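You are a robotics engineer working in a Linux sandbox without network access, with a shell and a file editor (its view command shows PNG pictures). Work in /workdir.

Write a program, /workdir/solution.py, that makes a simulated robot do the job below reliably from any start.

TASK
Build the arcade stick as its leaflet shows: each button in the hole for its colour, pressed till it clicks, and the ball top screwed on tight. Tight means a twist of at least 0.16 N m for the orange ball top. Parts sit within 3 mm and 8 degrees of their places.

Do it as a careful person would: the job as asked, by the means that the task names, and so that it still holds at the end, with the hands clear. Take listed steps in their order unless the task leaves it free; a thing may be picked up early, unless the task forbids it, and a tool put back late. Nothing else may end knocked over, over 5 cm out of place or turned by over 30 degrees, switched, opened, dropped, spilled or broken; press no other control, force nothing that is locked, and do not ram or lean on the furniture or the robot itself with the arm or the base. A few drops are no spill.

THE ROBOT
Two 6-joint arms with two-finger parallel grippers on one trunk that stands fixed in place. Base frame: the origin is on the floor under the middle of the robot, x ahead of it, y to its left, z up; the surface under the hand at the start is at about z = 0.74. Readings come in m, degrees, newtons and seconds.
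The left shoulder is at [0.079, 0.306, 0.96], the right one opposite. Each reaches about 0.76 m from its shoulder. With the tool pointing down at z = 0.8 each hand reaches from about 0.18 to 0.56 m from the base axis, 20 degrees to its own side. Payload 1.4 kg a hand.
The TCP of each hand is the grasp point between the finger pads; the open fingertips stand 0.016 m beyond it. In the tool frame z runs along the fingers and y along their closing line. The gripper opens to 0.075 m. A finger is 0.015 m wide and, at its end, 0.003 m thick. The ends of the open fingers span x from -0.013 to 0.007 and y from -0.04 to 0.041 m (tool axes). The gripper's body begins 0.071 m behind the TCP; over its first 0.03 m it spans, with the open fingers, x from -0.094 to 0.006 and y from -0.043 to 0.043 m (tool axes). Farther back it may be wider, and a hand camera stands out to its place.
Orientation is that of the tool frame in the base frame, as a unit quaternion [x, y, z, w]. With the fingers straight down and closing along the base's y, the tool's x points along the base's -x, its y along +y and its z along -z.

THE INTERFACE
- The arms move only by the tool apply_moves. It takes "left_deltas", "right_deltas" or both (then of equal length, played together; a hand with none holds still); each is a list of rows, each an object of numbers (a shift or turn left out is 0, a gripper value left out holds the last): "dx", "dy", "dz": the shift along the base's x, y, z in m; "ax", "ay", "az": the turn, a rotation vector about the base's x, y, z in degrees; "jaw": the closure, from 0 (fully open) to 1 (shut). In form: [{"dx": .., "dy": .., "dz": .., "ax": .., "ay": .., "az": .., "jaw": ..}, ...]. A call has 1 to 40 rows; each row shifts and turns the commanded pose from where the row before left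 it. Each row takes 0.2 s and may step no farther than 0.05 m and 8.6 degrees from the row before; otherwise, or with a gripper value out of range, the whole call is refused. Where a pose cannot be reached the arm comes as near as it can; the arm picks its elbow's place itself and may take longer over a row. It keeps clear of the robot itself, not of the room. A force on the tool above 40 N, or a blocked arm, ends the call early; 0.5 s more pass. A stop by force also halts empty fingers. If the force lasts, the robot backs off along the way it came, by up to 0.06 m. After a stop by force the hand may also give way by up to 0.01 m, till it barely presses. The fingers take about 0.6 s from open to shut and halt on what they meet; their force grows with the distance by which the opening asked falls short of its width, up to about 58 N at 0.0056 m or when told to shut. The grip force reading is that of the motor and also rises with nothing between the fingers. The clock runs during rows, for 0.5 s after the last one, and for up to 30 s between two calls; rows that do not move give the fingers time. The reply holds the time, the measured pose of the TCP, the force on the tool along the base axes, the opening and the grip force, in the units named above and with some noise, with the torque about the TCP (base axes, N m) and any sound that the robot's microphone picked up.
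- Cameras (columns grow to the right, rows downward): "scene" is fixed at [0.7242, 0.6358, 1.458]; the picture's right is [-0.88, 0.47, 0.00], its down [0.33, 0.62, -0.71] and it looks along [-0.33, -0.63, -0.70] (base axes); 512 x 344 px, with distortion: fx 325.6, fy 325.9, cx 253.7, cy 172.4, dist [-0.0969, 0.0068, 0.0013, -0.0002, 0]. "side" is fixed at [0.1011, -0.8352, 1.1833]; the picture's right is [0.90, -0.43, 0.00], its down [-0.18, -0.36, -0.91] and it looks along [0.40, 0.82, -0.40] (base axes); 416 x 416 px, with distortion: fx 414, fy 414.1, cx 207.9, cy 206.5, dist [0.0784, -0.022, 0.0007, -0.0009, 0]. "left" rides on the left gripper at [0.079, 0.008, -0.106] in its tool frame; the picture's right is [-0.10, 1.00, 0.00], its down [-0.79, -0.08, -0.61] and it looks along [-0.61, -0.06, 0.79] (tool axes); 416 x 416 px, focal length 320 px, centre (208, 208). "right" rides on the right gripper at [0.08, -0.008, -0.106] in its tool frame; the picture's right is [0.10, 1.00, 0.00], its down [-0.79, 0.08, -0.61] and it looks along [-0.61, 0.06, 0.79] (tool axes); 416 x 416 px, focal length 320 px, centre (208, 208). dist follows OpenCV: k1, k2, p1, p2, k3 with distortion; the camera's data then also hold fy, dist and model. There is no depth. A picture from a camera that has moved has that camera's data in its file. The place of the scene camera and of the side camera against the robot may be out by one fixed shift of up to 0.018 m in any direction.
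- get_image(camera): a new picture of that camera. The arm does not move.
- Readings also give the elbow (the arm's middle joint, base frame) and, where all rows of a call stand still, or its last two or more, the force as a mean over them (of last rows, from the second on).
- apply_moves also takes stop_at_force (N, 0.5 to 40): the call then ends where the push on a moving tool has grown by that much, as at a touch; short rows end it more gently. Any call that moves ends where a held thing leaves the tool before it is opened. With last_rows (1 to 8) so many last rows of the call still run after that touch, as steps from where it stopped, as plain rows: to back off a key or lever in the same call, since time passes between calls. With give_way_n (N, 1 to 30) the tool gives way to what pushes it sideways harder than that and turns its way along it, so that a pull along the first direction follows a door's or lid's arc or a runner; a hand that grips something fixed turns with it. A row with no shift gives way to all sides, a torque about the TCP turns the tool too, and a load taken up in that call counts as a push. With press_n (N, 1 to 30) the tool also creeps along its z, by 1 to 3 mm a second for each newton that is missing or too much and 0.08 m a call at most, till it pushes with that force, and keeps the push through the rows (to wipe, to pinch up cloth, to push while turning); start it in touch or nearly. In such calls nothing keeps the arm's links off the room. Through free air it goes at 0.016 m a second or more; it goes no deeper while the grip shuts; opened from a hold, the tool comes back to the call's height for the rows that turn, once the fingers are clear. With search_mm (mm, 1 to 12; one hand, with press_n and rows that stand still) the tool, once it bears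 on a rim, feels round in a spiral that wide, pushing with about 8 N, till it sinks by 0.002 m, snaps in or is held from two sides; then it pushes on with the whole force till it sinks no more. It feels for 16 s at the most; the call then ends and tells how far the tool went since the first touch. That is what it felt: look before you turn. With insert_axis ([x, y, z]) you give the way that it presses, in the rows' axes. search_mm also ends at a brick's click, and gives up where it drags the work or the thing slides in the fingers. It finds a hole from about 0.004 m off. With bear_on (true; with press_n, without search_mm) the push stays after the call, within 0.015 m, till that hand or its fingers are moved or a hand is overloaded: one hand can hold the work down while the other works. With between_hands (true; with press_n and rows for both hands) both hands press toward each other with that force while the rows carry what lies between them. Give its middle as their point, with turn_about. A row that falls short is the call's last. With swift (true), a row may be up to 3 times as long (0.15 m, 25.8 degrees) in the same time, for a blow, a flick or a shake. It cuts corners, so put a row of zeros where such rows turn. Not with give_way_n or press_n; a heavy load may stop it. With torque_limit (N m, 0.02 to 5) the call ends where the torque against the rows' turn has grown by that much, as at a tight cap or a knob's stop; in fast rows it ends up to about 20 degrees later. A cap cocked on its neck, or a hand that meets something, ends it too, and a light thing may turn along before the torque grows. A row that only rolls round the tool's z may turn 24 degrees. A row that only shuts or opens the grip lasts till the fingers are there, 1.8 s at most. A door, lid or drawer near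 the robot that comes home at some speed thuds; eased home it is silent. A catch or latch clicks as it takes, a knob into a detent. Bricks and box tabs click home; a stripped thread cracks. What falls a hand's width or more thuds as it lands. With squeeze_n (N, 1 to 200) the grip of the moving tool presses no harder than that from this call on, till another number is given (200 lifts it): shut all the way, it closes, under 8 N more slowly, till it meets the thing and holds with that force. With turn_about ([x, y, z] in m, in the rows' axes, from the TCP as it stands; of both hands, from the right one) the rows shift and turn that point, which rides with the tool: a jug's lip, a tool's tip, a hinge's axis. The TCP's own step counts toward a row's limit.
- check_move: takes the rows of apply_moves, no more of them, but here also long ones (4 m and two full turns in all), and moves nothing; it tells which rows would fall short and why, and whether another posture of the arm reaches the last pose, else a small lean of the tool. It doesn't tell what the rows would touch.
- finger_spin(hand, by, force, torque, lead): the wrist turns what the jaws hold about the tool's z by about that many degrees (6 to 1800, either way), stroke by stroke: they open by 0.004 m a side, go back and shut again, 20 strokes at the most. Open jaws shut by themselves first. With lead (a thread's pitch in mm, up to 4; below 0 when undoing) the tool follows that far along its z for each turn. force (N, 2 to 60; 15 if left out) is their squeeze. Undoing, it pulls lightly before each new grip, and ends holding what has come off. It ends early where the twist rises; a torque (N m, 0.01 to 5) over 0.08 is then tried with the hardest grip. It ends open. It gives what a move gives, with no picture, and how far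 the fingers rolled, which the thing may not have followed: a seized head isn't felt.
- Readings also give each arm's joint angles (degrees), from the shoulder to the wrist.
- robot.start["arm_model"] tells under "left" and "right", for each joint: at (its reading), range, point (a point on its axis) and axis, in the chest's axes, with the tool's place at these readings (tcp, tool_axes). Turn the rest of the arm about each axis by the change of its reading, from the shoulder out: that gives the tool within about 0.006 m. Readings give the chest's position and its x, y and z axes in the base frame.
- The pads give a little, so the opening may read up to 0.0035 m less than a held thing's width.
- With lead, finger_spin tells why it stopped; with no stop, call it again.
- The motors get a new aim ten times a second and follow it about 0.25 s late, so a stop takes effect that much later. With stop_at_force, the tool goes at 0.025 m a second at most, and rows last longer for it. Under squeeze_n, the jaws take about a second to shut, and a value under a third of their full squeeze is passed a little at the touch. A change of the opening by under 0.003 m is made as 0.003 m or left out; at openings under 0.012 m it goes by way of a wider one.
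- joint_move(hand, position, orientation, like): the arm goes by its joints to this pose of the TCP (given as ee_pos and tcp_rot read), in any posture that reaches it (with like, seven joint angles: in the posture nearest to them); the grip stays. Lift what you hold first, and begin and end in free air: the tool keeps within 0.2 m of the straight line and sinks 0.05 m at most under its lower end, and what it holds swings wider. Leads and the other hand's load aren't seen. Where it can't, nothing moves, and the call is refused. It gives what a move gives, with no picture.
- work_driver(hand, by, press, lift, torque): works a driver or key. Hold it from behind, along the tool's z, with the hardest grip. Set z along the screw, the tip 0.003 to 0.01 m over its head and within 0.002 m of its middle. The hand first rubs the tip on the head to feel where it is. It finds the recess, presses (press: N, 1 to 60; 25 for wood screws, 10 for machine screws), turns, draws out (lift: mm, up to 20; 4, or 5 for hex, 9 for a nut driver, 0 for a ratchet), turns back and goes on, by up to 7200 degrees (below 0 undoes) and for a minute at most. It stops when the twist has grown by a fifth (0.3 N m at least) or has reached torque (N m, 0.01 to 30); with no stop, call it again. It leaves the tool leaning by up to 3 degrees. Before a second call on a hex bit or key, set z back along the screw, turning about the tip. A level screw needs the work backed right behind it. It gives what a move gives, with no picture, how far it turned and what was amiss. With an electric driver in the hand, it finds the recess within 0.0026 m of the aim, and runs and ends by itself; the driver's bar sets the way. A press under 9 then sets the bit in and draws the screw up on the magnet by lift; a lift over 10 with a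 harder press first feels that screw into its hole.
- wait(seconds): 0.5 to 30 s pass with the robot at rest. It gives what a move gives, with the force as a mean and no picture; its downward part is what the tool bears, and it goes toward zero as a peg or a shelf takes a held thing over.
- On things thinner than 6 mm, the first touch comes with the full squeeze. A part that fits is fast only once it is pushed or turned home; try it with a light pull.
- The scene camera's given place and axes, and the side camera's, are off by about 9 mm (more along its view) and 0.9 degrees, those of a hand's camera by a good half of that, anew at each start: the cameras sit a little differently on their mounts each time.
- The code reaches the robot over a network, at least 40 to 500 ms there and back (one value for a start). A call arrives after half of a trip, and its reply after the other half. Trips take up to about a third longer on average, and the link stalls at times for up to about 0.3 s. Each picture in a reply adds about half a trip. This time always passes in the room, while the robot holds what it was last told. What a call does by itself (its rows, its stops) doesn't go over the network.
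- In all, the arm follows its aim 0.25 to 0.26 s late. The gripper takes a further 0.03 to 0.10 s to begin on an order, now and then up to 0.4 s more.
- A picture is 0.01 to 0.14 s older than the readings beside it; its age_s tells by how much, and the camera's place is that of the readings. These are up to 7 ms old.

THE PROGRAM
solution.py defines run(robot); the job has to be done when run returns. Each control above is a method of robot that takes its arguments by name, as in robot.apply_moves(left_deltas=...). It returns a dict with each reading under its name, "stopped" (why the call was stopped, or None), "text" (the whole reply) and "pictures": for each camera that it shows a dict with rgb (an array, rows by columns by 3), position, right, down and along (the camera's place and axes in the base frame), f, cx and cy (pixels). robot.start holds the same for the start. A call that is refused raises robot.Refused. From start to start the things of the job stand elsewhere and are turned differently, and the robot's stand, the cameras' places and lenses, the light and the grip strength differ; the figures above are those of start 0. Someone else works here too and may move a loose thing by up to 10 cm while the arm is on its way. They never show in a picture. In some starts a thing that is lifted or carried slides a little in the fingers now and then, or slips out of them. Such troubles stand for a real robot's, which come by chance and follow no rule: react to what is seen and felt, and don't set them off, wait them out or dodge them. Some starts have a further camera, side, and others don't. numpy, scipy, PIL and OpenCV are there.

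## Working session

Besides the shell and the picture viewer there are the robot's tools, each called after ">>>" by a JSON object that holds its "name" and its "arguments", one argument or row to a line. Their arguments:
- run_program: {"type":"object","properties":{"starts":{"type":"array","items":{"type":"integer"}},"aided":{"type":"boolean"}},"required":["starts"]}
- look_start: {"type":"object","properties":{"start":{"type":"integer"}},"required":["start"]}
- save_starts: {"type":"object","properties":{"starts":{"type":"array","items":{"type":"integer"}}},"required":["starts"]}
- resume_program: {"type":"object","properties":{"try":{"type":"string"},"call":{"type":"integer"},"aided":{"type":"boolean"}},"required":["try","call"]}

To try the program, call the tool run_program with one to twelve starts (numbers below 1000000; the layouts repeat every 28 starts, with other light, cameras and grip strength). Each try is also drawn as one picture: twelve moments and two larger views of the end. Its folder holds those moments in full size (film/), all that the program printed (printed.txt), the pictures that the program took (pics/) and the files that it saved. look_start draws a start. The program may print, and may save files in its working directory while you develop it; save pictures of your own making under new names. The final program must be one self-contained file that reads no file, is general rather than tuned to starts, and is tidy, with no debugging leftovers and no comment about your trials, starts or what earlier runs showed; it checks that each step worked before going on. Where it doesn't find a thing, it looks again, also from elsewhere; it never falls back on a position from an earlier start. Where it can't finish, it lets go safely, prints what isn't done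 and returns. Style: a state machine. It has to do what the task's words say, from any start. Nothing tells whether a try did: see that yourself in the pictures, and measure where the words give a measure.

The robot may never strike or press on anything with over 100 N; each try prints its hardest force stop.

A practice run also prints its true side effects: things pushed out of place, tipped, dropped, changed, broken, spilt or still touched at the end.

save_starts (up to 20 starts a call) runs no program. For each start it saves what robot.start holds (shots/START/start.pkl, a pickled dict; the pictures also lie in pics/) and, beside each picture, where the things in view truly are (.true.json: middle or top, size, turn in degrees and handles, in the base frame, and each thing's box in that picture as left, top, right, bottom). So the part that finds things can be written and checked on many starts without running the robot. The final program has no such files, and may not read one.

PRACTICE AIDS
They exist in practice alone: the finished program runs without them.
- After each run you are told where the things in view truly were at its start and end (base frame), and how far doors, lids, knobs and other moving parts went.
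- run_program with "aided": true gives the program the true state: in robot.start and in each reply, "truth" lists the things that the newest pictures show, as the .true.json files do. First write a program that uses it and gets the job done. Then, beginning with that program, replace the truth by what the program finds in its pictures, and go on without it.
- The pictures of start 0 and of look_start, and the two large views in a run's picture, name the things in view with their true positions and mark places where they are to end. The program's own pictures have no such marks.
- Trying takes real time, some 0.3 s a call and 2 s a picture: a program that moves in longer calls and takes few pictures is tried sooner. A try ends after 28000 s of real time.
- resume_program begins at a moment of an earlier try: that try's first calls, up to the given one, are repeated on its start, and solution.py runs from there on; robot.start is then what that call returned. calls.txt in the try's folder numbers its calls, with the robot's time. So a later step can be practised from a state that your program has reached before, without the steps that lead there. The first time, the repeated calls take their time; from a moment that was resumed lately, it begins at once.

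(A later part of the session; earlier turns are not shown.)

View /workdir/v/a.png

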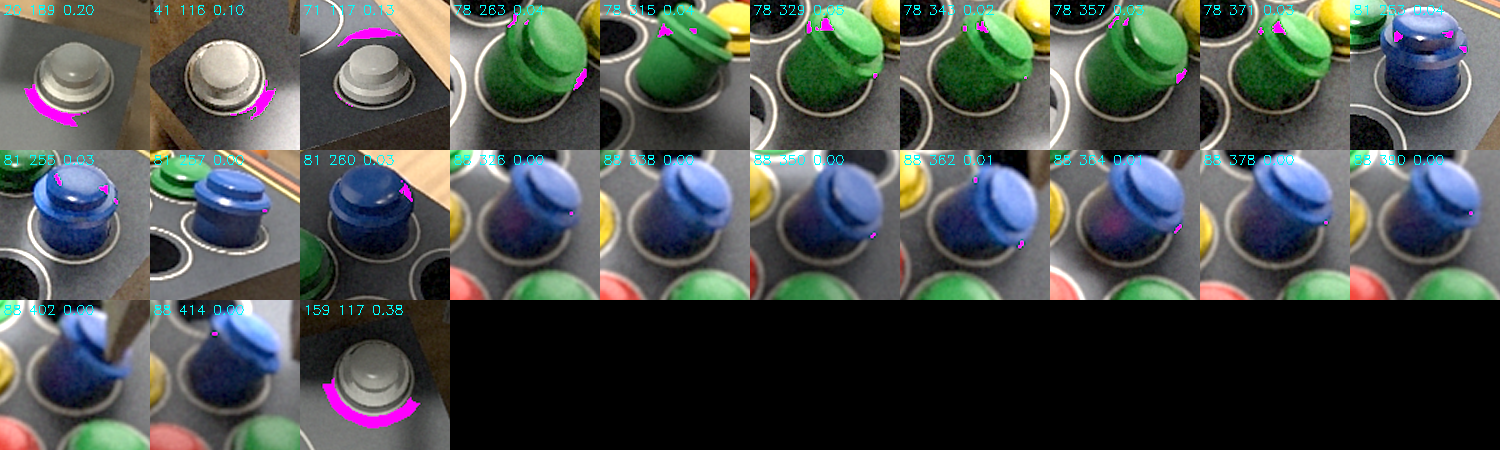

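```bash
cd /workdir && ls && wc -l src/m*.py && cat gb.sh && cat t100.py && cat t99.py
```

```text
W.pkl
col.pkl
dev.py
e10.py
e11.py
e12.py
e13.py
e14.py
e6.py
e7.py
e8.py
e9.py
ed.py
g1.py
g2.py
g3.py
g4.py
gb.sh
lab.py
lb.sh
lg.py
lint.py
old
p1.py
p2.py
p3.py
p4.py
p5.py
pics
rows.pkl
runs
shots
solution.py
src
start0
sv.py
t1.py
t10.py
t100.py
t11.py
t12.py
t13.py
t14.py
t15.py
t16.py
t17.py
t18.py
t19.py
t20.py
t21.py
t22.py
t23.py
t24.py
t25.py
t26.py
t27.py
t28.py
t29.py
t30.py
t31.py
t32.py
t33.py
t34.py
t35.py
t36.py
t37.py
t38.py
t39.py
t40.py
t41.py
t42.py
t43.py
t44.py
t45.py
t46.py
t47.py
t48.py
t49.py
t5.py
t50.py
t51.py
t52.py
t53.py
t54.py
t55.py
t56.py
t57.py
t58.py
t59.py
t6.py
t60.py
t61.py
t62.py
t63.py
t64.py
t65.py
t66.py
t67.py
t68.py
t69.py
t7.py
t70.pkl
t70.py
t70b.py
t70c.py
t71.pkl
t71.py
t72.pkl
t72.py
t72b.py
t73.pkl
t73.py
t74.py
t75.py
t76.py
t77.py
t78.py
t79.py
t8.py
t80.py
t81.pkl
t81.py
t82.py
t83.pkl
t83.py
t84.pkl
t84.py
t85.pkl
t85.py
t86.py
t87.py
t88.py
t89.pkl
t89.py
t9.py
t90.py
t91.py
t92.py
t93.py
t94.py
t95.py
t96.py
t97.pkl
t97.py
t98.pkl
t98.py
t99.pkl
t99.py
tidy1.py
tools.py
tr.py
tt.py
v
wrap.py
   187 src/m0_head.py
   298 src/m1_arm.py
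   338 src/m2_see.py
   268 src/m2b_parts.py
    75 src/m2c_search.py
   307 src/m3_plan.py
    95 src/m4_bench.py
   437 src/m4b_find.py
   356 src/m5_hand.py
   378 src/m6_builder.py
  2739 total
cd /workdir; cat src/m*.py wrap.py $1 > solution.py && python3 -c "import solution"
from t83 import *
O=[o for o in pickle.load(open('t99.pkl','rb')) if o['dist']<0.02]
def overflow(view,bench,step,seen,inner=3*MM,outer=8*MM,tol=0.5):
    head=step.shape.head; points=carry(seen,head.hull())
    view=view.without(solid.corners() for solid in bench.on_case())
    inside=cv2.fillConvexPoly(0*view.hidden,cv2.convexHull(np.int32(view.project(points))),1)
    beyond=cv2.distanceTransform(1-inside,cv2.DIST_L2,3)*length(seen[:3,3]-view.eye)/view.focal[0]
    logs=np.log(cv2.GaussianBlur(view.rgb,(0,0),1)+8); band=(beyond>inner)&(beyond<outer)&(view.hidden==0)
    if (inside>view.hidden).sum()<10 or band.sum()<10: return np.nan,0,None
    own=np.median(logs[inside>view.hidden],0); rest=np.median(logs[band],0); w=np.eye(3)-0.27
    like=length((logs-own)@w)<tol*length((rest-own)@w)
    return like[band].mean(),length((rest-own)@w),(like&band,band)
def one(run):
    out=[]
    for o in O:
        if o['run']!=run: continue
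        b=snap(run,o['home']['i']); v=view_at(b,o['i']); v.pose=o['home']['pose']
        s,c,m=overflow(v,b.bench,b.step,o['home']['seen'])
        im=None
        if m is not None and (s>0.08)!=(o['dist']>0.01):
            v.rgb=v.rgb.copy(); v.rgb[m[0]]=(255,0,255); im=draw(v,b.step.shape.head,o['home']['seen'],150,'%s %d %.2f'%(run[9:],o['i'],s),half=None or 2*0.017*320/length(o['home']['seen'][:3,3]-v.eye),dots=False)
        out.append((run,o['i'],o['name'],o['dist']>0.01,s,c,o['home']['score'],o['askew']['score'],im))
    return out
if __name__=='__main__':
    with mp.Pool(2) as p: R=sum(p.map(one,sorted({o['run'] for o in O}),1),[])
    for n in ('white','purple','red','yellow','green','blue'):
        X=np.array([r[4:6] for r in R if not r[3] and n in r[2]]); print(n,len(X),np.nanpercentile(X[:,0],[50,90,97,100]).round(2),'contrast',np.nanpercentile(X[:,1],[0,5,50]).round(2))
    print([(r[0][9:],r[1],round(float(r[4]),2),round(r[6]-r[7],2)) for r in R if r[3]])
    ims=[r[8] for r in R if r[8] is not None]; print(len(ims)); save('v/a.png',grid(ims[::len(ims)//50+1],10))
from t83 import *
def one(run):
    try:
        L=log(run); F=pickle.load(open(rdir(run)+'/fits.pkl','rb')); S=pickle.load(open(rdir(run)+'/snaps.pkl','rb'))
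        if not any(k[1]=='take_stock' for k in S): return []
    except Exception: return []
    out=[]
    for d,e in zip(F,F[1:]):
        if d['draws']==4 and SHARED[d['shape']] in (BIG_BUTTON.head,SMALL_BUTTON.head):
            b=snap(run,d['i']); v=view_at(b,d['i']); st=b.step; seat=st.seat(b.bench.case)[:3,3]+st.shape.height/2*UP
            T=[t for x in L[d['i']-2:d['i']+1] for t in x[2].get('truth') or [] if name_of(t)==st.name]
            t=min(T[::-1],key=lambda t:round(length((t['centre']-seat)[:2])/0.02),default=None)
            dist=length(t['centre']-seat) if t else 9
            out.append(dict(run=run,i=d['i'],name=st.name,dist=dist,tilt=t and t['tilt'],truth=t,home=d,askew=e,state=d['state'],case=b.bench.case,done=b.progress))
    return out
if __name__=='__main__':
    runs=[os.path.basename(r) for k in range(34,46) for r in sorted(glob.glob('/workdir/runs/%03d_*'%k))]
    with mp.Pool(2) as p: O=sum(p.map(one,runs,1),[])
    pickle.dump(O,open('t99.pkl','wb')); print(len(O))
    print(Counter((o['run'],o['name'],round(o['dist'],3),o['tilt']) for o in O if o['dist']>0.004))
```

```bash
cd /workdir && cat src/m4b_find.py
```

```text
# ---------------------------------------------------------------------------------------------
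# Finding the loose parts, and what else is on the table

# Colours, as log(red / green) and log(blue / green), with their spreads.
TINTS = {'red': (1.25, -0.4, 0.4, 0.4), 'yellow': (0.23, -1.7, 0.2, 0.65),
         'green': (-0.7, -0.8, 0.4, 0.4), 'blue': (-0.35, 0.55, 0.35, 0.35),
         'purple': (0.6, 0.7, 0.3, 0.4), 'orange': (0.75, -1.5, 0.2, 0.6),
         'white': (0.04, -0.1, 0.13, 0.22), 'black': (0.18, -0.28, 0.35, 0.5),
         'wood': (0.23, -0.42, 0.13, 0.22), 'brown': (0.3, -0.22, 0.2, 0.25)}
# Under a sheen, a vivid colour keeps its hue: that, its spread (degrees) and the least saturation.
HUES = {'red': (4, 10, 0.3), 'orange': (24, 5, 0.5), 'yellow': (47, 9, 0.42),
        'green': (124, 28, 0.17), 'blue': (221, 18, 0.2), 'purple': (282, 25, 0.2)}
LIT_WOOD = np.array([4.94, 4.7, 4.33])      # the table with its sheen, as logarithms of its colours

# For each kind of part: its colour, the height at which to look for it, the radius of a spot
# that it fills, and a radius beyond it (mm).
LOOKS = {**{f'{colour} button': (colour, 20, 11, 28)
            for colour in ('red', 'yellow', 'green', 'blue', 'purple', 'white')},
         'ball top': ('orange', 20, 11, 28), 'dust washer': ('white', 11, 20, 32),
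         'shaft cover': ('black', 11, 8, 24), 'palm rest': ('brown', 11, 0, 0)}

MAP_REACH = length(MAP_POINTS[..., None, :] - ARM_BASES).min(-1)      # from the nearer arm
PATCH = CELL * np.moveaxis(np.mgrid[-28:29, -28:29], 0, -1)


def averaged(image, region):
    """For each cell of a map, its mean over a region of the PATCH round that cell."""
    margin = min(np.argwhere(region).min(), len(region) - 1 - np.argwhere(region).max())
    kernel = np.float32(region[margin:len(region) - margin, margin:len(region) - margin])
    return cv2.filter2D(np.float32(image), -1, kernel / kernel.sum(),
                        borderType=cv2.BORDER_CONSTANT)


def ring(inner, outer):
    return (length(PATCH) >= inner) & (length(PATCH) <= outer)


def likeness(logs, shown, colour):
    """How much (up to 1) a map, given by the logarithms of its colours, shows a colour."""
    if colour == 'brown':
        return np.clip(logs @ [5, -10, 5], -1, 0.5)
    red, blue, red_spread, blue_spread = TINTS[colour]
    like = np.exp(-((logs[..., 0] - logs[..., 1] - red) / red_spread) ** 2
                  - ((logs[..., 2] - logs[..., 1] - blue) / blue_spread) ** 2)
    if colour in ('white', 'black'):
        light, around = logs[..., 2] if colour == 'white' else logs.max(2), ring(25 * MM, 45 * MM)
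        contrast = light - averaged(light * shown, around) / (averaged(shown, around) + 1e-4)
        like = like * np.clip(2 * contrast if colour == 'white' else -1.5 * contrast - 0.3, 0, 1)
    if colour in HUES:
        hue, spread, palest = HUES[colour]
        hsv = cv2.cvtColor(np.float32(np.exp(logs)), cv2.COLOR_RGB2HSV)
        by_hue = np.exp(-(((hsv[..., 0] - hue + 180) % 360 - 180) / spread) ** 2)
        like = np.maximum(like, by_hue * np.clip((hsv[..., 1] - palest) / 0.2, 0, 1))
    return like


def in_sight(view, points, bench):
    """Whether the view shows points, which the case or the robot's body may hide."""
    toward = unit(view.eye - points)
    shown = view.shows(view.project(points), 3) & (toward[..., 2] > np.sin(17 * DEG))
    points, toward, clear = points[shown], toward[shown], True
    for solid in (bench.case_solid(), PLATFORM):
        for height in solid.pose[2, 3] + solid.half[2] * np.array([-0.7, 0.2, 0.95]):
            way = np.maximum(height - points[:, 2:], 0) / toward[:, 2:]
            clear = clear & (solid.distance(points + way * toward) > 0)
    shown[shown] = clear
    return shown


def beyond_case(bench, places):
    return (abs((places - bench.case[:2, 3]) @ bench.case[:2, :2]) - CASE_HALF).max(-1)


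def ground(bench, places):
    """The level of the table, or of the case's top, at places."""
    return TABLE + CASE_HEIGHT * (beyond_case(bench, places) < 0)


def colour_maps(views, bench, height, colours):
    """Maps of colours, as the views show them at a height over the ground; and where they do."""
    points = map_at(ground(bench, MAP_POINTS) + height)
    sums, total = np.zeros((len(colours),) + points.shape[:2]), np.zeros(points.shape[:2])
    for view in views:
        shown = in_sight(view, points, bench)
        smooth = cv2.GaussianBlur(view.rgb, (0, 0), 1)
        image = sample(smooth, view.project(points), cv2.INTER_LINEAR)
        weight = shown * (0.3 / length(points - view.eye)) ** 2
        sums += [weight * likeness(np.log(image + 8), shown, colour) for colour in colours]
        total += weight
    return dict(zip(colours, sums / (total + 0.1))), total > 0


def spot_votes(image, inner, outer, vivid):
    """How much a spot stands out against all sides; a vivid one may have its like beside it."""
    sector = np.rint(bearing(PATCH) / (30 * DEG)) % 12
    sides = [averaged(image, ring(outer, outer + 14 * MM) & (sector == k)) for k in range(12)]
    return averaged(image, ring(0, inner)) - (2 * np.mean(sides, 0) if vivid else np.max(sides, 0))


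def bar_votes(image, yaw):
    """How much a bar of the palm rest's size stands out against both sides."""
    local = PATCH @ turn('z', yaw)[:2, :2]
    beyond = (abs(local) - REST.half[:2]).max(-1)
    sides = [averaged(image, (beyond > 0) & (beyond < 25 * MM) & (sign * local[..., 1] > 0))
             for sign in (-1, 1)]
    return averaged(image, beyond < 0) - np.max(sides, 0)


def likely_places(views, bench, names):
    """For each kind of part, places and yaws at which the views seem to show it, the best first."""
    maps = {}
    for height in {LOOKS[name][1] for name in names}:
        colours = sorted({LOOKS[name][0] for name in names if LOOKS[name][1] == height})
        maps[height], seen = colour_maps(views, bench, height * MM, colours + ['wood'])
    floor = (maps[height]['wood'] > 0.15) | ~seen | (beyond_case(bench, MAP_POINTS) < 0)
    free = (MAP_REACH < 0.77) & (abs(beyond_case(bench, MAP_POINTS)) > 6 * MM)
    for solid in bench.on_case():
        free &= solid.distance(map_at(solid.pose[2, 3])) > 4 * MM
    holes = carry(bench.case, RING_MIDDLES[:-1])[:, :2]
    places = {}
    for name in names:
        colour, height, inner, outer = LOOKS[name]
        if inner:
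            votes = spot_votes(maps[height][colour], inner * MM, outer * MM, colour in HUES)[None]
        else:
            votes = np.array([bar_votes(maps[height][colour], yaw)
                              for yaw in np.arange(0, 180, 5) * DEG])
        best = votes.max(0) * free * averaged(floor, ring(30 * MM, 60 * MM))
        if colour == 'black':
            best *= length(MAP_POINTS[..., None, :] - holes).min(-1) > 26 * MM
        least = 0.22 if colour in HUES else 0.12
        cells = np.argwhere((best == cv2.dilate(best, np.ones((9, 9)))) & (best > least))
        places[name] = [(MAP_POINTS[i, j], votes[:, i, j].argmax() * np.pi / len(votes))
                        for i, j in cells[np.argsort(-best[tuple(cells.T)])][:12]]
    return places


def unobstructed(view, bench, points, part=None):
    """The view with those things masked that stand between it and the points of a part."""
    points = points[::len(points) // 24 + 1]
    way = points[:, None] + (view.eye - points)[:, None] * np.linspace(0.12, 1, 30)[:, None] ** 1.5
    return view.without(solid.corners() for solid in bench.things(part) + [PLATFORM]
                        if solid.distance(way).min() < 0 < solid.distance(points).mean())


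def best_views(views, bench, points, count, part=None):
    """The views that show the points of a part best, taken from places apart from each other."""
    middle, chosen = points.mean(0), []
    merits = [in_sight(view, points, bench).mean() ** 2 / length(middle - view.eye)
              for view in views]
    for k in np.argsort(merits)[::-1]:
        if merits[k] > max(0.3 * max(merits), 0.5) and len(chosen) < count and all(
                length(views[k].eye - view.eye) > 30 * MM for view in chosen):
            view = unobstructed(views[k], bench, points, part)
            chosen += [view] * bool(view.shows(view.project(points), 2, BY_THING).mean() > 0.5)
    return chosen


def has_colour(view, points, colour, background):
    """Whether the view shows the colour within the points, rather than that of the background."""
    inside = cv2.fillConvexPoly(0 * view.hidden, cv2.convexHull(np.int32(view.project(points))), 1)
    around = cv2.dilate(inside, np.ones((25, 25))) - inside
    inside, around = (view.rgb[mask > view.hidden] for mask in (inside, around))
    if not len(inside) or not len(around):
        return False
    logs = np.log(np.median(inside, 0) + 8)
    contrast = logs.mean() - np.log(np.percentile(around, 30) + 8)
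    if colour in (background, 'black'):
        return contrast > 0 if colour == background else contrast < -0.15
    own, other = (length(logs[::2] - logs[1] - TINTS[name][:2]) for name in (colour, background))
    return own < 1.4 * other


def fit_in_views(views, shape, guess, draws):
    """Fits a part to one view after the other; its score is then the mean over the views."""
    scores = []
    for view in views:
        blur = transfer(view.eye, guess.pose[:3, 3]) @ view.arm.doubt(view.q)
        guess = fit_part(view, shape, guess, draws, blur)
        scores.append(guess.merit)
        if max(scores) < 0.2 * len(scores):
            break
    guess.score = sum(scores) / (len(views) + 0.3)
    return guess


def resting_guesses(shape, place, yaw, level):
    """The ways in which a part may lie at a place, the usual one first."""
    levels = [level + RAILS_HEIGHT, level] if shape is WASHER and level == TABLE else [level]
    ways = [(yaw, tilt, level) for level in levels for tilt in shape.stands]
    ways += [(turned, tilt, level) for tilt in shape.lies
             for turned in np.arange(0, 180 if shape.reversible else 360, 30) * DEG]
    for turned, tilt, level in ways:
        pose = shape.lying(place, turned, tilt, level)
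        swing = 10 * DEG if tilt in shape.lies else 3 * DEG * (shape is REST)
        pivot = transfer(np.r_[place, level], pose[:3, 3])
        yield Guess(pose, pivot @ columns(6 * MM, 6 * MM, 0.5 * MM, 0, 0, swing))


def leaning_guesses(bench, shape, place, yaw):
    """The ways in which a part that has fallen may lean on something at a place."""
    for turned, tilt in np.multiply(shape.leans, DEG):
        pose = shift(*place) @ turn('z', yaw + turned) @ turn('y', tilt) @ shift(*-shape.middle)
        pose = shape.resting(pose, ground(bench, carry(pose, shape.hull())[:, :2]))
        yield Guess(pose, columns(6 * MM, 6 * MM, 5 * MM, 4 * DEG, 4 * DEG, 3 * DEG))


def examine(views, bench, shape, place, yaw, habit, part=None):
    """How the views show a part to lie at about a place; or None.

    habit is the edge score by which the usual way of lying is preferred to the others.
    """
    guesses = list(resting_guesses(shape, place, yaw, ground(bench, place)))
    views = best_views(views, bench, carry(guesses[0].pose, shape.hull()), 3, part)
    if not views:
        return None
    fits = [fit_in_views(views, shape, guess, 6) for guess in guesses]
    for fit in fits[1:]:
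        fit.score -= habit
    best = max(fits, key=lambda fit: fit.score)
    if 0.15 < best.score < 0.55:
        for guess in leaning_guesses(bench, shape, best.pose[:2, 3], bearing(best.pose[:3, 0])):
            fits.append(fit_in_views(views, shape, guess, 20))
            fits[-1].score -= habit + 0.08
    return max(fits, key=lambda fit: fit.score)


def find_parts(views, bench, names, habit):
    """Looks for a loose part for each of the names, and notes on the bench those that it finds."""
    kinds = [name for name in LOOKS if name in names]
    for name, places in likely_places(views, bench, kinds).items():
        shape, count, fits = SHAPES[name], names.count(name), []
        for place, yaw in places:
            taken = ([part.place for part in bench.loose]
                     + [fit.pose[:3, 3] for fit in fits if fit.score > 0.4])
            if sum(fit.score > 0.55 for fit in fits) < count and all(
                    length(place - other[:2]) > 22 * MM for other in taken):
                fits += filter(None, [examine(views, bench, shape, place, yaw, habit)])
        fits = sorted((fit for fit in fits if fit.score > 0.38), key=lambda fit: -fit.score)
        for fit in fits[:count]:
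            plain = 'button' in name and fit.score > 0.5 and tilt_of(fit.pose) < DEG
            bench.loose.append(Part(name, shape, fit, studied=plain))


def find_hole(views, bench, centre, expected):
    """The direction of the hole of a ball: as the views show it, else as expected."""
    rng = np.random.default_rng(0)
    directions = unit(rng.normal(size=(6000, 3)))
    across = unit(np.cross(directions, rng.normal(size=(6000, 3))))
    rim = circle(1, 0, 8)[:, :2] @ np.stack([across, np.cross(directions, across)], 1)
    mouths = centre + BALL.middle[2] * directions
    guess = Guess(shift(*centre - BALL.middle), columns(MM, MM, MM, 0, 0, 0))
    sums, total = 0, 0.3
    for view in views:
        fit = fit_in_views([view], BALL, guess, 1)
        places = mouths + fit.seen[:3, 3] + BALL.middle - centre
        red = np.log(cv2.GaussianBlur(view.rgb[..., 0], (0, 0), 0.8) + 8)
        inner, outer = (sample(red, view.project(places[:, None] + radius * rim), cv2.INTER_LINEAR)
                        for radius in (1.6 * MM, 5 * MM))
        facing = (unit(view.eye - places) * directions).sum(1)
        weight = np.clip(facing - 0.3, 0, 1) * in_sight(view, places, bench) * (fit.score > 0.25)
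        sums, total = sums + weight * (outer.min(1) - inner.mean(1)), total + weight
    darkness = sums / total
    if np.max(darkness) < 0.12:
        return expected
    near = directions @ directions[darkness.argmax()] > np.cos(20 * DEG)
    return unit(np.maximum(darkness - darkness.max() / 2, 0) * near @ directions)


def shows_underside(views, rest):
    """Whether the views show the palm rest's grey underside where its wooden top should be."""
    top, shares = carry(rest, REST.hull() * [0.9, 0.5, 0] + REST.height * UP), []
    for view in views:
        warmth, pixels = np.log((view.rgb[..., 0] + 8) / (view.rgb[..., 2] + 8)), view.project(top)
        on_top = sample(warmth, pixels[None])[0][view.shows(pixels, 2)]
        shares += list(on_top / np.percentile(warmth, 70))
    return np.median(shares or 1) < 0.3


def along_rails(views, washer):
    """The washer's pose, turned so that its x runs along the rails on which it lies."""
    foot = shift(*washer[:2, 3], TABLE)

    def merit(yaw):
        board = foot @ turn('z', yaw) @ shift(y=-RAILS_PLACE)
        doubt = transfer(foot[:3, 3], board[:3, 3]) @ columns(MM, MM, 0, 0, 0, 3 * DEG)
        fits = [fit_part(view, BOARD, Guess(board, doubt), draws=3) for view in views]
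        return sum(fit.merit for fit in fits), np.mean([
            yaw + step_between(board, fit.pose)[5] for fit in fits])

    _, yaw = max(map(merit, np.arange(0, 360, 8) * DEG))
    return shift(*washer[:3, 3]) @ turn('z', yaw)


def case_in(view, bench):
    """The case as the view shows it between what stands on it, near where it is thought to be."""
    view = view.without(solid.corners() for solid in bench.on_case())
    return fit_case(view, Guess(bench.case, columns(MM, MM, 0, 0, 0, 0.3 * DEG)))


def hanging_guess(step, case):
    """The ways in which a part may have got stuck on the way to its seat."""
    if step.shape in (BIG_BUTTON, SMALL_BUTTON):       # cocked in the hole, it leans on the rim
        pose, pivot = step.seat(case, -5 * MM), 9 * MM
        spreads = 1.5 * MM, 1.5 * MM, 4 * MM, 25 * DEG, 25 * DEG, 0
    else:
        way, tilt = step.rims[0] - step.home - step.leeway / 2, 5 * DEG * (step.shape is not BALL)
        pose, pivot = step.seat(case, step.rims[0] - way / 2), step.shape.middle[2]
        spreads = 0.8 * MM, 0.8 * MM, way / 3, tilt, tilt, DEG * (step.shape is REST)
    return Guess(pose, transfer(pivot * UP, np.zeros(3)) @ columns(*spreads))


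def fit_at_seat(view, bench, step, leeway):
    """By what edge score the view speaks for a part being in its seat, at most leeway short of
    home; and if it rather shows the part hanging above that, how."""
    height, head = step.home + leeway / 2, step.shape.head
    points = carry(step.seat(bench.case, height), head.hull())
    case = case_in(view.without([points]), bench)
    if case is None or not view.shows(view.project(points), 2).mean() > 0.3:
        return 0, None
    view, slack = unobstructed(view, bench, points), 0.6 * MM if case.matched > 40 else 1.2 * MM
    play = columns(*leeway / 3 * UP + slack, 0, 0, DEG / 2 * (head is REST))
    home = fit_part(view, head, Guess(step.seat(case.pose, height), play), draws=4)
    askew = fit_part(view, head, hanging_guess(step, case.pose), draws=150)
    for fit in (home, askew):
        fit.score *= has_colour(view, carry(fit.seen, head.hull()), LOOKS[step.name][0], 'white')
    plain = home.score > (0.5 if head is REST else 0.28) and home.surprise < 4
    lead = min(home.score - askew.merit + 0.1, 0.12 if plain else -0.05)
    askew.pose = bench.case @ invert(case.pose) @ askew.pose
    return lead, askew if lead < 0.05 and askew.score > 0.4 else None


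def room_on_table(solids):
    """For each cell of the map, its distance from the solids just above the table."""
    points = map_at(TABLE + 10 * MM)
    return np.min([solid.distance(points) for solid in solids], 0)


def hull_of(cells):
    """The cells of the map within the convex hull of some."""
    hull = np.zeros(cells.shape, np.uint8)
    return cv2.fillConvexPoly(hull, cv2.convexHull(np.int32(np.argwhere(cells)[:, ::-1])), 1) > 0


def log_colours(view, points):
    return np.log(sample(view.rgb, view.project(points), cv2.INTER_LINEAR) + 8)


def usual_colour(views, bench, points):
    """The logarithms of the colour that the views mostly show at the points."""
    logs = np.vstack([log_colours(view, points[None])[0][in_sight(view, points, bench)]
                      for view in views])
    return np.median(logs - logs[:, 1:2], 0) + np.median(logs[:, 1])


def white_balance(views, bench):
    """The gains for a camera's colours with which its views show the case's top as grey."""
    top = map_at(TABLE + CASE_HEIGHT + MM)[beyond_case(bench, MAP_POINTS) < 0]
    colour = np.exp(usual_colour(views, bench, top)) - 8
    return colour.mean() / colour


class Terrain:
    """Where the table is bare, and how high the things that are no part of the job may be."""

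    def __init__(self, views, bench):
        room = room_on_table(bench.things())
        known, points = room < 18 * MM, map_at(TABLE)
        self.firm = hull_of(known)         # between things that stand on it, the table is there
        usual = {arm: usual_colour([view for view in views if view.arm is arm], bench,
                                   points[self.firm][::7]) for arm in {view.arm for view in views}}
        wood, seen = np.zeros(known.shape), np.zeros(known.shape, bool)
        for view in views:
            view = view.without(carry(part.guess.pose, part.shape.hull()) for part in bench.loose
                                if view.frames(view.project(part.place), -40))
            shown = in_sight(view, points, bench)
            logs = log_colours(view, points) - usual[view.arm] + LIT_WOOD
            shown &= logs.mean(2) > LIT_WOOD.mean() - 0.7      # dark things take on the wood's tint
            wood = np.maximum(wood, shown * likeness(logs, shown, 'wood'))
            seen |= shown
        wooden = ndimage.binary_opening(ndimage.median_filter(wood, 3) > 0.4)
        labels, _ = ndimage.label(wooden | known)
        self.bare = labels == np.bincount(labels[known]).argmax()
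        taken = ndimage.binary_opening(seen & ~self.bare & hull_of(self.bare))
        taken = ndimage.binary_propagation(taken & (room > 60 * MM), mask=taken)      # no shadows
        taken = ndimage.binary_fill_holes(taken)
        heights = taken * (25 * MM + 2 * CELL * ndimage.distance_transform_edt(taken))
        levels = np.arange(27) * 2 * CELL
        self.field = 2 * CELL * ndimage.distance_transform_edt(
            ndimage.maximum_filter(heights, 2)[::2, ::2, None] <= levels)
        self.bounds = np.r_[MAP_CORNER, TABLE] + np.outer([0, 2 * CELL], self.field.shape)

    def distance(self, points):
        cells = np.moveaxis(points - self.bounds[0], -1, 0) / (2 * CELL)
        return ndimage.map_coordinates(self.field, cells, order=1, cval=1.0) - CELL

    def is_bare(self, points):
        return ndimage.map_coordinates(self.bare, ((points[:, :2] - MAP_CORNER) / CELL).T, order=0)


def free_places(bench, solids, needed):
    """Places spread over the bare table, near the case, with so much room round them."""
    room = np.minimum(CELL * ndimage.distance_transform_edt(bench.terrain.bare),
                      room_on_table(solids))
    merit = (np.minimum(room, needed + 30 * MM) - 0.3 * abs(MAP_REACH - 0.38)
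             - 0.1 * beyond_case(bench, MAP_POINTS))
    handy = (abs(MAP_REACH - 0.4) <= 0.2) & (MAP_POINTS[..., 0] >= 0.2)
    merit[(room < needed) | ~handy | ~bench.terrain.firm] = -np.inf
    places = []
    while len(places) < 12 and merit.max() > -np.inf:
        places.append(MAP_POINTS[np.unravel_index(merit.argmax(), merit.shape)])
        merit[length(MAP_POINTS - places[-1]) < 80 * MM] = -np.inf
    return places


def spots_for(bench, part, lying):
    """Poses in which a part can be set down: standing, and if need be on its side."""
    shape, solids = part.shape, bench.solids(part)
    if bench.rack is not None:
        if shape is WASHER and not lying:
            return [bench.rack]
        solids.append(drum(bench.rack, 90 * MM, -0.1, 0.1))
    places = free_places(bench, solids, min(length(shape.hull()[:, :2]).max(), 55 * MM) + 25 * MM)
    yaws = np.arange(0, 180, 20 if shape is REST else 180) * DEG
    ways = [(place, yaw, 0.0) for place in places for yaw in yaws]
    if lying:
        ways += [(place, yaw * DEG, tilt) for place in places[:3] for yaw in range(0, 360, 45)
                 for tilt in ((np.pi / 2,) if shape in (BALL, REST) else shape.lies)]
    spots = [shape.lying(*way, TABLE) for way in ways]
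    if shape is REST:
        line = np.linspace(-1, 1, 12)[:, None] * [REST.half[0], 0, 0] + REST.middle
        spots = [spot for spot in spots
                 if min(solid.distance(carry(spot, line)).min() for solid in solids) > 40 * MM
                 and bench.terrain.is_bare(carry(spot, line)).all()]
    return spots
```

```bash
cd /workdir && cat src/m5_hand.py
```

```text
# ---------------------------------------------------------------------------------------------
# What a hand can do

class Setback(Exception):
    """Something did not go as planned."""


HARDEST = 200              # N; asks for the gripper's full force
HELD_UP = 8                # N; an upward force that tells of something under the hand
STILL = np.zeros(6)
PROBE = 10 * MM            # how far a part is sent past a rim, to tell whether it follows
FEELING = 0.5              # N; the push with which a part feels its way in, for each mm of rubbing
TWIST = 0.8 * DEG          # of the palm rest as it feels for its pegs, for each mm of rubbing
FINGERTIP = 16 * MM        # beyond the TCP
BALL_OPENING = BALL.width + 20 * MM
BALL_TORQUE = 0.3          # N m; well above the 0.16 that make the ball tight
MOST_BALL_TURNS = 7
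SHAFT_OPENING = 32 * MM
DRAG_GIVE = 7 * MM         # by which the hand falls behind its readings as it slides the case

# By how much a part may have slid and turned in the fingers, how many poses are tried for that,
# and the edge score that it takes to believe it.
SLIPS = (0, 0, 30, 0), (3 * MM, 2.5 * DEG, 45, 0.1), (3 * MM, 10 * DEG, 90, 0.22)


class Hand:
    """An arm at work on the bench. The part that it holds has its guess in the tool's frame."""

    def __init__(self, arm, bench):
        self.arm, self.bench = arm, bench
        self.part, self.parked, self.tours = None, False, 0
        self.target = None         # the tool's pose at the work that it last set out for

    # -- getting about

    def look(self):
        reply = self.arm.link.call('get_image', camera=self.arm.side)
        return View(reply['pictures'][self.arm.side], self.arm)

    def balls(self, opening=None):
        balls = hand_balls(self.arm, max(self.arm.opening, opening or 0))
        if self.part:
            points = carry(self.part.guess.pose, self.part.shape.hull())
            balls = np.vstack([balls, np.c_[points, np.zeros(len(points))]])
        return balls

    def expect(self, stopped):
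        if stopped:
            raise Setback(f'the {self.arm.side} arm {stopped}')

    def travel(self, pose, opening=None):
        arm, self.parked = self.arm, False
        arm.get_in_step()
        for margin in (18 * MM, 8 * MM):
            path = find_path(arm, arm.q, arm.joints_for(pose), self.balls(opening),
                             self.bench.solids(), margin)
            if path is not None:
                break
        else:
            raise Setback(f'the {arm.side} arm finds no free way')
        self.expect(arm.follow(path, opening=opening))
        if not is_near(arm.command, arm.reading, 25 * MM, 6 * DEG):
            arm.in_step = False
            raise Setback(f'the {arm.side} arm falls short')

    def come_above(self, tool, opening=None, height=HOVER):
        self.target = tool
        self.travel(shift(*way_up(tool) * height) @ tool, opening)

    def way_out(self, height):
        """Joint readings that lift the tool as far as the arm reaches; where the robot's body is
        in the way, they draw it back along the fingers."""
        arm, pose, paths = self.arm, self.arm.pose, []
        for way in (way_up(pose), unit(UP - pose[:3, 2]), -pose[:3, 2]):
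            q = arm.joints_for(rigid(np.eye(3), np.linspace(0, height, 6)[:, None] * way) @ pose)
            q = q[:max(np.cumprod(arm.slack(q) > 0).sum(), 2)]
            paths.append((clearance(arm, q[1:], self.balls(), ROBOT_BODY, 0).min(), q))
        return max(paths, key=lambda path: min(path[0], -2 * MM))[1]

    def rise(self, height=HOVER):
        self.expect(self.arm.follow(self.way_out(height)))

    def station(self, heading, reach, height, pitch):
        """A pose of the tool round the arm's base; the heading counts toward the arm's own side."""
        heading *= np.sign(self.arm.chain.base[1]) * DEG
        place = self.arm.chain.base + [reach * np.cos(heading), reach * np.sin(heading), height]
        return tool_pose(place, heading, pitch * DEG)

    def park(self):
        if not self.parked:
            self.travel(self.station(60, 0.24, 1.0, 0))
            self.parked = True

    def views_from(self, poses):
        """Looks from those of the poses that the hand can get to."""
        for pose in poses:
            try:
                self.travel(pose, None if self.part else FULL_OPENING)
            except Setback:
                continue
            yield self.look()

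    def views_of(self, target, nearest, count):
        self.tours += 1
        return self.views_from(vantages(self.arm, self.balls(FULL_OPENING), self.bench.solids(),
                                        target, nearest, count, self.tours))

    def survey(self, swing):
        """Looks all round from high up; swing (degrees) turns the whole tour."""
        rounds = (0.25, 0.95, -17), (0.24, 1.03, 6), (0.41, 0.97, 12)
        return self.views_from(self.station(heading + swing, *pose)
                               for k, pose in enumerate(rounds)
                               for heading in range(100 - 12 * k, -55, -35)[::(-1) ** k])

    def get_clear(self):
        """Lifts the hand off what it may touch, with its part if it still holds that freely."""
        if self.part and (self.has_lost() or self.part.shape is BALL and self.is_caught()):
            self.part = None
        if not self.part:
            self.arm.grip(self.arm.opening + FINGER_ROOM * (self.arm.read('grip_force') > 2))
        self.arm.follow(self.way_out(np.clip(TABLE + 0.16 - self.arm.pose[2, 3], 0, 0.08)))

    # -- taking and leaving parts

    def watch(self, part, drift):
        """Measures a loose part anew; the camera may have drifted by these steps (columns)."""
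        points = carry(part.guess.pose, part.shape.hull())
        view = unobstructed(self.look(), self.bench, points, part)
        drift = transfer(view.eye, part.guess.pose[:3, 3]) @ drift
        part.guess = part.guess.widened(drift * np.repeat([[1], [0]], 3, 0))
        if part.shape is not REST and view.shows(view.project(points), 2, BY_THING).mean() < 0.6:
            return
        fit = fit_part(view, part.shape, part.guess)
        outline = carry(fit.seen, part.shape.hull())
        coloured = has_colour(view, outline, LOOKS[part.name][0], 'wood')
        if fit.merit < (0.38 if part.shape is REST else 0.15 if coloured else 0.27):
            self.bench.loose.remove(part)
            raise Setback(f'the {part.name} is not where it was seen')
        part.guess = fit

    def take(self, part, tool):
        arm, shape = self.arm, part.shape
        grasp, up = invert(part.guess.pose) @ tool, way_up(tool)
        self.come_above(tool, shape.width + FINGER_ROOM)
        self.watch(part, np.c_[arm.doubt(arm.q), columns(3 * MM, 3 * MM, 0, 0, 0, 0)])
        for height in (18 * MM, 0, 0, 0, 0):
            target = shift(*up * height) @ part.guess.pose @ grasp
            if length(target[:3, 3] - arm.pose[:3, 3]) > 2 * MM:
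                self.expect(arm.descend(target, up if height else UP))
                self.watch(part, arm.play(arm.q))
            if arm.read('wrist_force')[2] > HELD_UP:
                break
        if length((part.guess.pose @ grasp - arm.pose)[:3, 3]) > 7 * MM:
            raise Setback(f'the hand does not get at the {part.name}')
        self.bench.loose.remove(part)
        self.expect(arm.grip(0, squeeze_n=HARDEST))
        if not shape.width / 2 < arm.opening < shape.width + 2 * MM:
            raise Setback(f'the fingers have missed the {part.name}')
        inside = squared(shape, part.guess.carried(invert(arm.pose)))
        self.part = Part(part.name, shape, loosened(shape, inside, 0.6 * MM, DEG))
        self.rise()

    def has_lost(self):
        return self.arm.opening < self.part.shape.width / 2

    def held_in(self, view, blind=False):
        """The held part as the view shows it; failing that and if blind, as it is thought to be."""
        part, shape = self.part, self.part.shape
        if self.has_lost():
            raise Setback(f'the {part.name} has slipped out')
        fits, merits = [], []
        for slide, tilt, draws, handicap in SLIPS:
            guess = loosened(shape, part.guess, slide, tilt).carried(view.tool)
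            fits.append(fit_part(view, shape, guess, draws))
            merits.append(fits[-1].merit - handicap)
        best = np.argmax(merits)
        if fits[best].score < 0.2:
            if blind:
                return part.guess.carried(view.tool)
            raise Setback(f'the {part.name} cannot be made out in the fingers')
        if best:
            part.guess = loosened(shape, fits[best].carried(invert(view.tool)), 0.6 * MM, DEG)
        return fits[best]

    def try_other_foot(self):
        """Takes another side of the held ball for the one with the hole, which may lie hidden."""
        guess = self.part.guess
        pitch = 45 * DEG * (tilt_of(guess.pose) > np.pi - 22 * DEG)
        turned = invert(tool_pose(np.zeros(3), 0, pitch))
        guess.pose = shift(*self.part.place) @ turned @ shift(*-BALL.middle)

    def let_go(self):
        part, self.part = self.part, None
        self.expect(self.arm.grip(part.shape.width + FINGER_ROOM))
        self.rise()

    def lay_down(self):
        """Lowers the part on to whatever is under it, and lets go."""
        self.arm.descend(shift(z=TABLE - self.arm.pose[2, 3]) @ self.arm.pose, stop_at_force=5)
        self.let_go()

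    def set_down(self, tool):
        """Sets the part on the table, where it would be with the tool at this pose."""
        arm, part = self.arm, self.part
        spot = tool @ part.guess.pose
        self.come_above(tool)
        view = self.look()
        inside = invert(view.tool) @ self.held_in(view, blind=True).pose
        self.expect(arm.descend(shift(z=-3 * MM) @ spot @ invert(inside)))
        left = displaced(spot, step_between(spot, arm.pose @ inside) * [1, 1, 0, 0, 0, 1])
        guess = Guess(left, columns(MM, MM, 0.5 * MM, 0, 0, 2 * DEG * (part.shape is REST)))
        steady = part.shape is REST or part.shape is not BALL and tilt_of(left) < DEG
        self.bench.loose.append(Part(part.name, part.shape, guess, studied=steady))
        self.let_go()

    # -- fitting parts

    def aim(self, step):
        """Looks at the held part and the case. Returns the tool's pose, as a function of the
        part's height, that has the part above its seat."""
        view = self.look()
        held = self.held_in(view)
        case = case_in(view.without([carry(held.seen, step.shape.hull())]), self.bench)
        if case is None or case.sought > 30 and case.share < 0.5:
            raise Setback('the case is not where it was seen')
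        likes = step.seat(case.pose, 0) @ step.shape.likes
        seat = likes[(likes[:, :3, :3] * held.pose[:3, :3]).sum((1, 2)).argmax()]
        if step.shape is not REST:
            seat = seat @ turn('z', bearing((invert(seat) @ held.pose)[:3, 0]))
        tool = seat @ invert(held.pose) @ view.tool
        q = self.arm.joints_for(shift(z=step.release) @ tool)[None]
        if self.arm.slack(q) < 0 or clearance(self.arm, q, hand_balls(self.arm, self.arm.opening),
                                              self.bench.solids()) < -3 * MM:
            raise Setback(f'the {step.name} has shifted too far in the fingers')
        return lambda height: shift(z=height) @ tool

    def feel_in(self, tool_at, rim, widths):
        """Lowers the part on to a rim and, if need be, rubs it about there. True once past it."""
        arm, rows, inside = self.arm, np.arange(1, 41), self.part.guess.pose
        past = tool_at(rim - PROBE / 3)[2, 3]
        for width in widths:
            if width:
                swell = width * np.sin(rows * np.pi / 40)
                spiral = swell * MM * np.exp(2j * np.pi * rows / 7 + 1j * width)
                twists = swell * TWIST * (self.part.shape is REST) * np.sin(2 * np.pi * rows / 11)
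                poses = tool_at(rim) @ inside @ turn('z', twists) @ invert(inside)
                poses = shift(spiral.real, spiral.imag) @ poses
                self.expect(arm.bear(poses, -FEELING * width * UP))
            self.expect(arm.descend(tool_at(rim - PROBE)))
            if arm.pose[2, 3] < past:
                return True
            if width == widths[0]:
                past = min(past, arm.pose[2, 3] - PROBE / 4)
        return False

    def is_caught(self):
        """Whether the held part stays where it is under a light pull."""
        before = self.arm.pose
        self.expect(self.arm.go(shift(z=12 * MM) @ before, stride=3 * MM))
        return self.arm.pose[2, 3] - before[2, 3] < 4 * MM

    def insert(self, step, tool):
        """Puts the part into its seat, where it would be let go with the tool at this pose."""
        arm, top = self.arm, step.rims[0]
        above = shift(z=top - step.release) @ tool
        self.come_above(tool, height=top - step.release + 25 * MM)
        for widths in ((0, 3, 4.5), (0, 4, 6), (0, 5, 7)):
            self.expect(arm.descend(shift(z=12 * MM) @ above))
            tool_at = self.aim(step)
            past = all(self.feel_in(tool_at, rim, widths[step.shape is REST:]) for rim in step.rims)
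            if past or step.shape is BALL and self.is_caught():
                self.expect(arm.descend(tool_at(step.release)))
                return self.let_go()
            above = tool_at(top)
            self.expect(arm.go(shift(z=22 * MM) @ above, stride=5 * MM))
        raise Setback(f'the {step.name} does not go in')

    def press(self, tool):
        """Presses with the shut fingers, harder and harder. True once something has clicked."""
        arm = self.arm
        lowest_edge = np.clip(35 * MM * tool[2, 0], -6 * MM, 6 * MM)
        tool = tool @ shift(x=lowest_edge)
        self.come_above(tool, 0, 20 * MM)
        self.expect(arm.descend(tool))
        arm.link.sounds.clear()
        for force in (15, 21, 28):
            ramp = force * np.r_[np.linspace(0, 1, 8), 1, 1, 0.6, 0.3, 0]
            self.expect(arm.bear(np.tile(tool, (len(ramp), 1, 1)), -ramp[:, None] * UP))
            if clicked := any('snap' in sound or 'click' in sound for sound in arm.link.sounds):
                break
        self.rise(35 * MM)
        return clicked

    def come_to(self, tool, opening):
        """Goes down to a pose that is meant against the case; returns the correction needed."""
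        self.come_above(tool, opening)
        case = case_in(self.look(), self.bench)
        if case is None or case.sought > 30 and case.share < 0.5:
            raise Setback('the case is not where it was seen')
        correction = case.pose @ invert(self.bench.case)
        self.expect(self.arm.descend(correction @ tool))
        return correction

    def screw(self, stroke):
        """Turns the ball, stroke by stroke, till its twist stops two strokes in a row early on."""
        arm, reached, turned, stops = self.arm, len(stroke) // 2, 0, 0
        stroke = arm.joints_for(self.come_to(stroke[reached], BALL_OPENING) @ stroke)
        while stops < 2:
            if turned > MOST_BALL_TURNS * 360 * DEG:
                raise Setback('the ball top does not get tight')
            arm.get_in_step()
            self.expect(arm.follow(stroke[:reached + 1:2][::-1], swing=8.3 * DEG))
            self.expect(arm.rows([STILL], opening=0, squeeze_n=HARDEST))
            if abs(arm.opening - BALL.width) > 6 * MM:
                raise Setback('the fingers have missed the ball top')
            stopped = arm.follow(stroke, torque_limit=BALL_TORQUE) or ''
            reached = length(stroke - arm.q).argmin()
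            arm.grip(BALL_OPENING)
            if 'torque' not in stopped and 'left the tool' not in stopped:
                self.expect(stopped)
            stops = stops + 1 if 'torque' in stopped and reached * HEADING_STEP < 40 * DEG else 0
            turned += max(reached * HEADING_STEP, 40 * DEG)
        self.rise()

    def drag(self, tool, way):
        """Slides the case over the table by its shaft, pulling harder till it has come along."""
        arm = self.arm
        self.come_to(tool, SHAFT_OPENING)
        self.expect(arm.grip(0, squeeze_n=HARDEST))
        if not 3 * MM < arm.opening < 17 * MM:
            raise Setback('the fingers have missed the shaft')
        start, way = arm.pose, way + DRAG_GIVE * unit(way)
        for force in np.arange(0, 20, 1.5):
            self.expect(arm.bear((shift(*way) @ start)[None], force * unit(way), stride=3 * MM))
            if (arm.pose - start)[:3, 3] @ unit(way) > length(way) - 2 * MM:
                break
        self.expect(arm.grip(SHAFT_OPENING))
        self.rise()


def squared(shape, inside):
    """The guess at a part in the tool's frame, once the pads have centred and squared it."""
    middle, rotation = carry(inside.pose, shape.middle[None])[0], inside.pose[:3, :3]
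    across = rotation @ unit(rotation[1] * shape.faces)
    swing = np.r_[0, -middle[1], 0, np.cross(across, [0, 1, 0])]
    swing = transfer(middle, inside.pose[:3, 3]) @ swing
    return Guess(displaced(inside.pose, swing), inside.doubt * np.c_[[1, 0, 1, 1, 1, 1]])


def loosened(shape, inside, slide, tilt):
    """The guess at a held part that may have slid between the pads and turned about their line."""
    pivot = transfer(carry(inside.pose, shape.middle[None])[0], inside.pose[:3, 3])
    return inside.widened(columns(slide, min(slide, 0.3 * MM), slide, 0, 0, 0),
                          pivot @ columns(0, 0, 0, min(tilt, DEG / 2), tilt, min(tilt, DEG / 2)))
```

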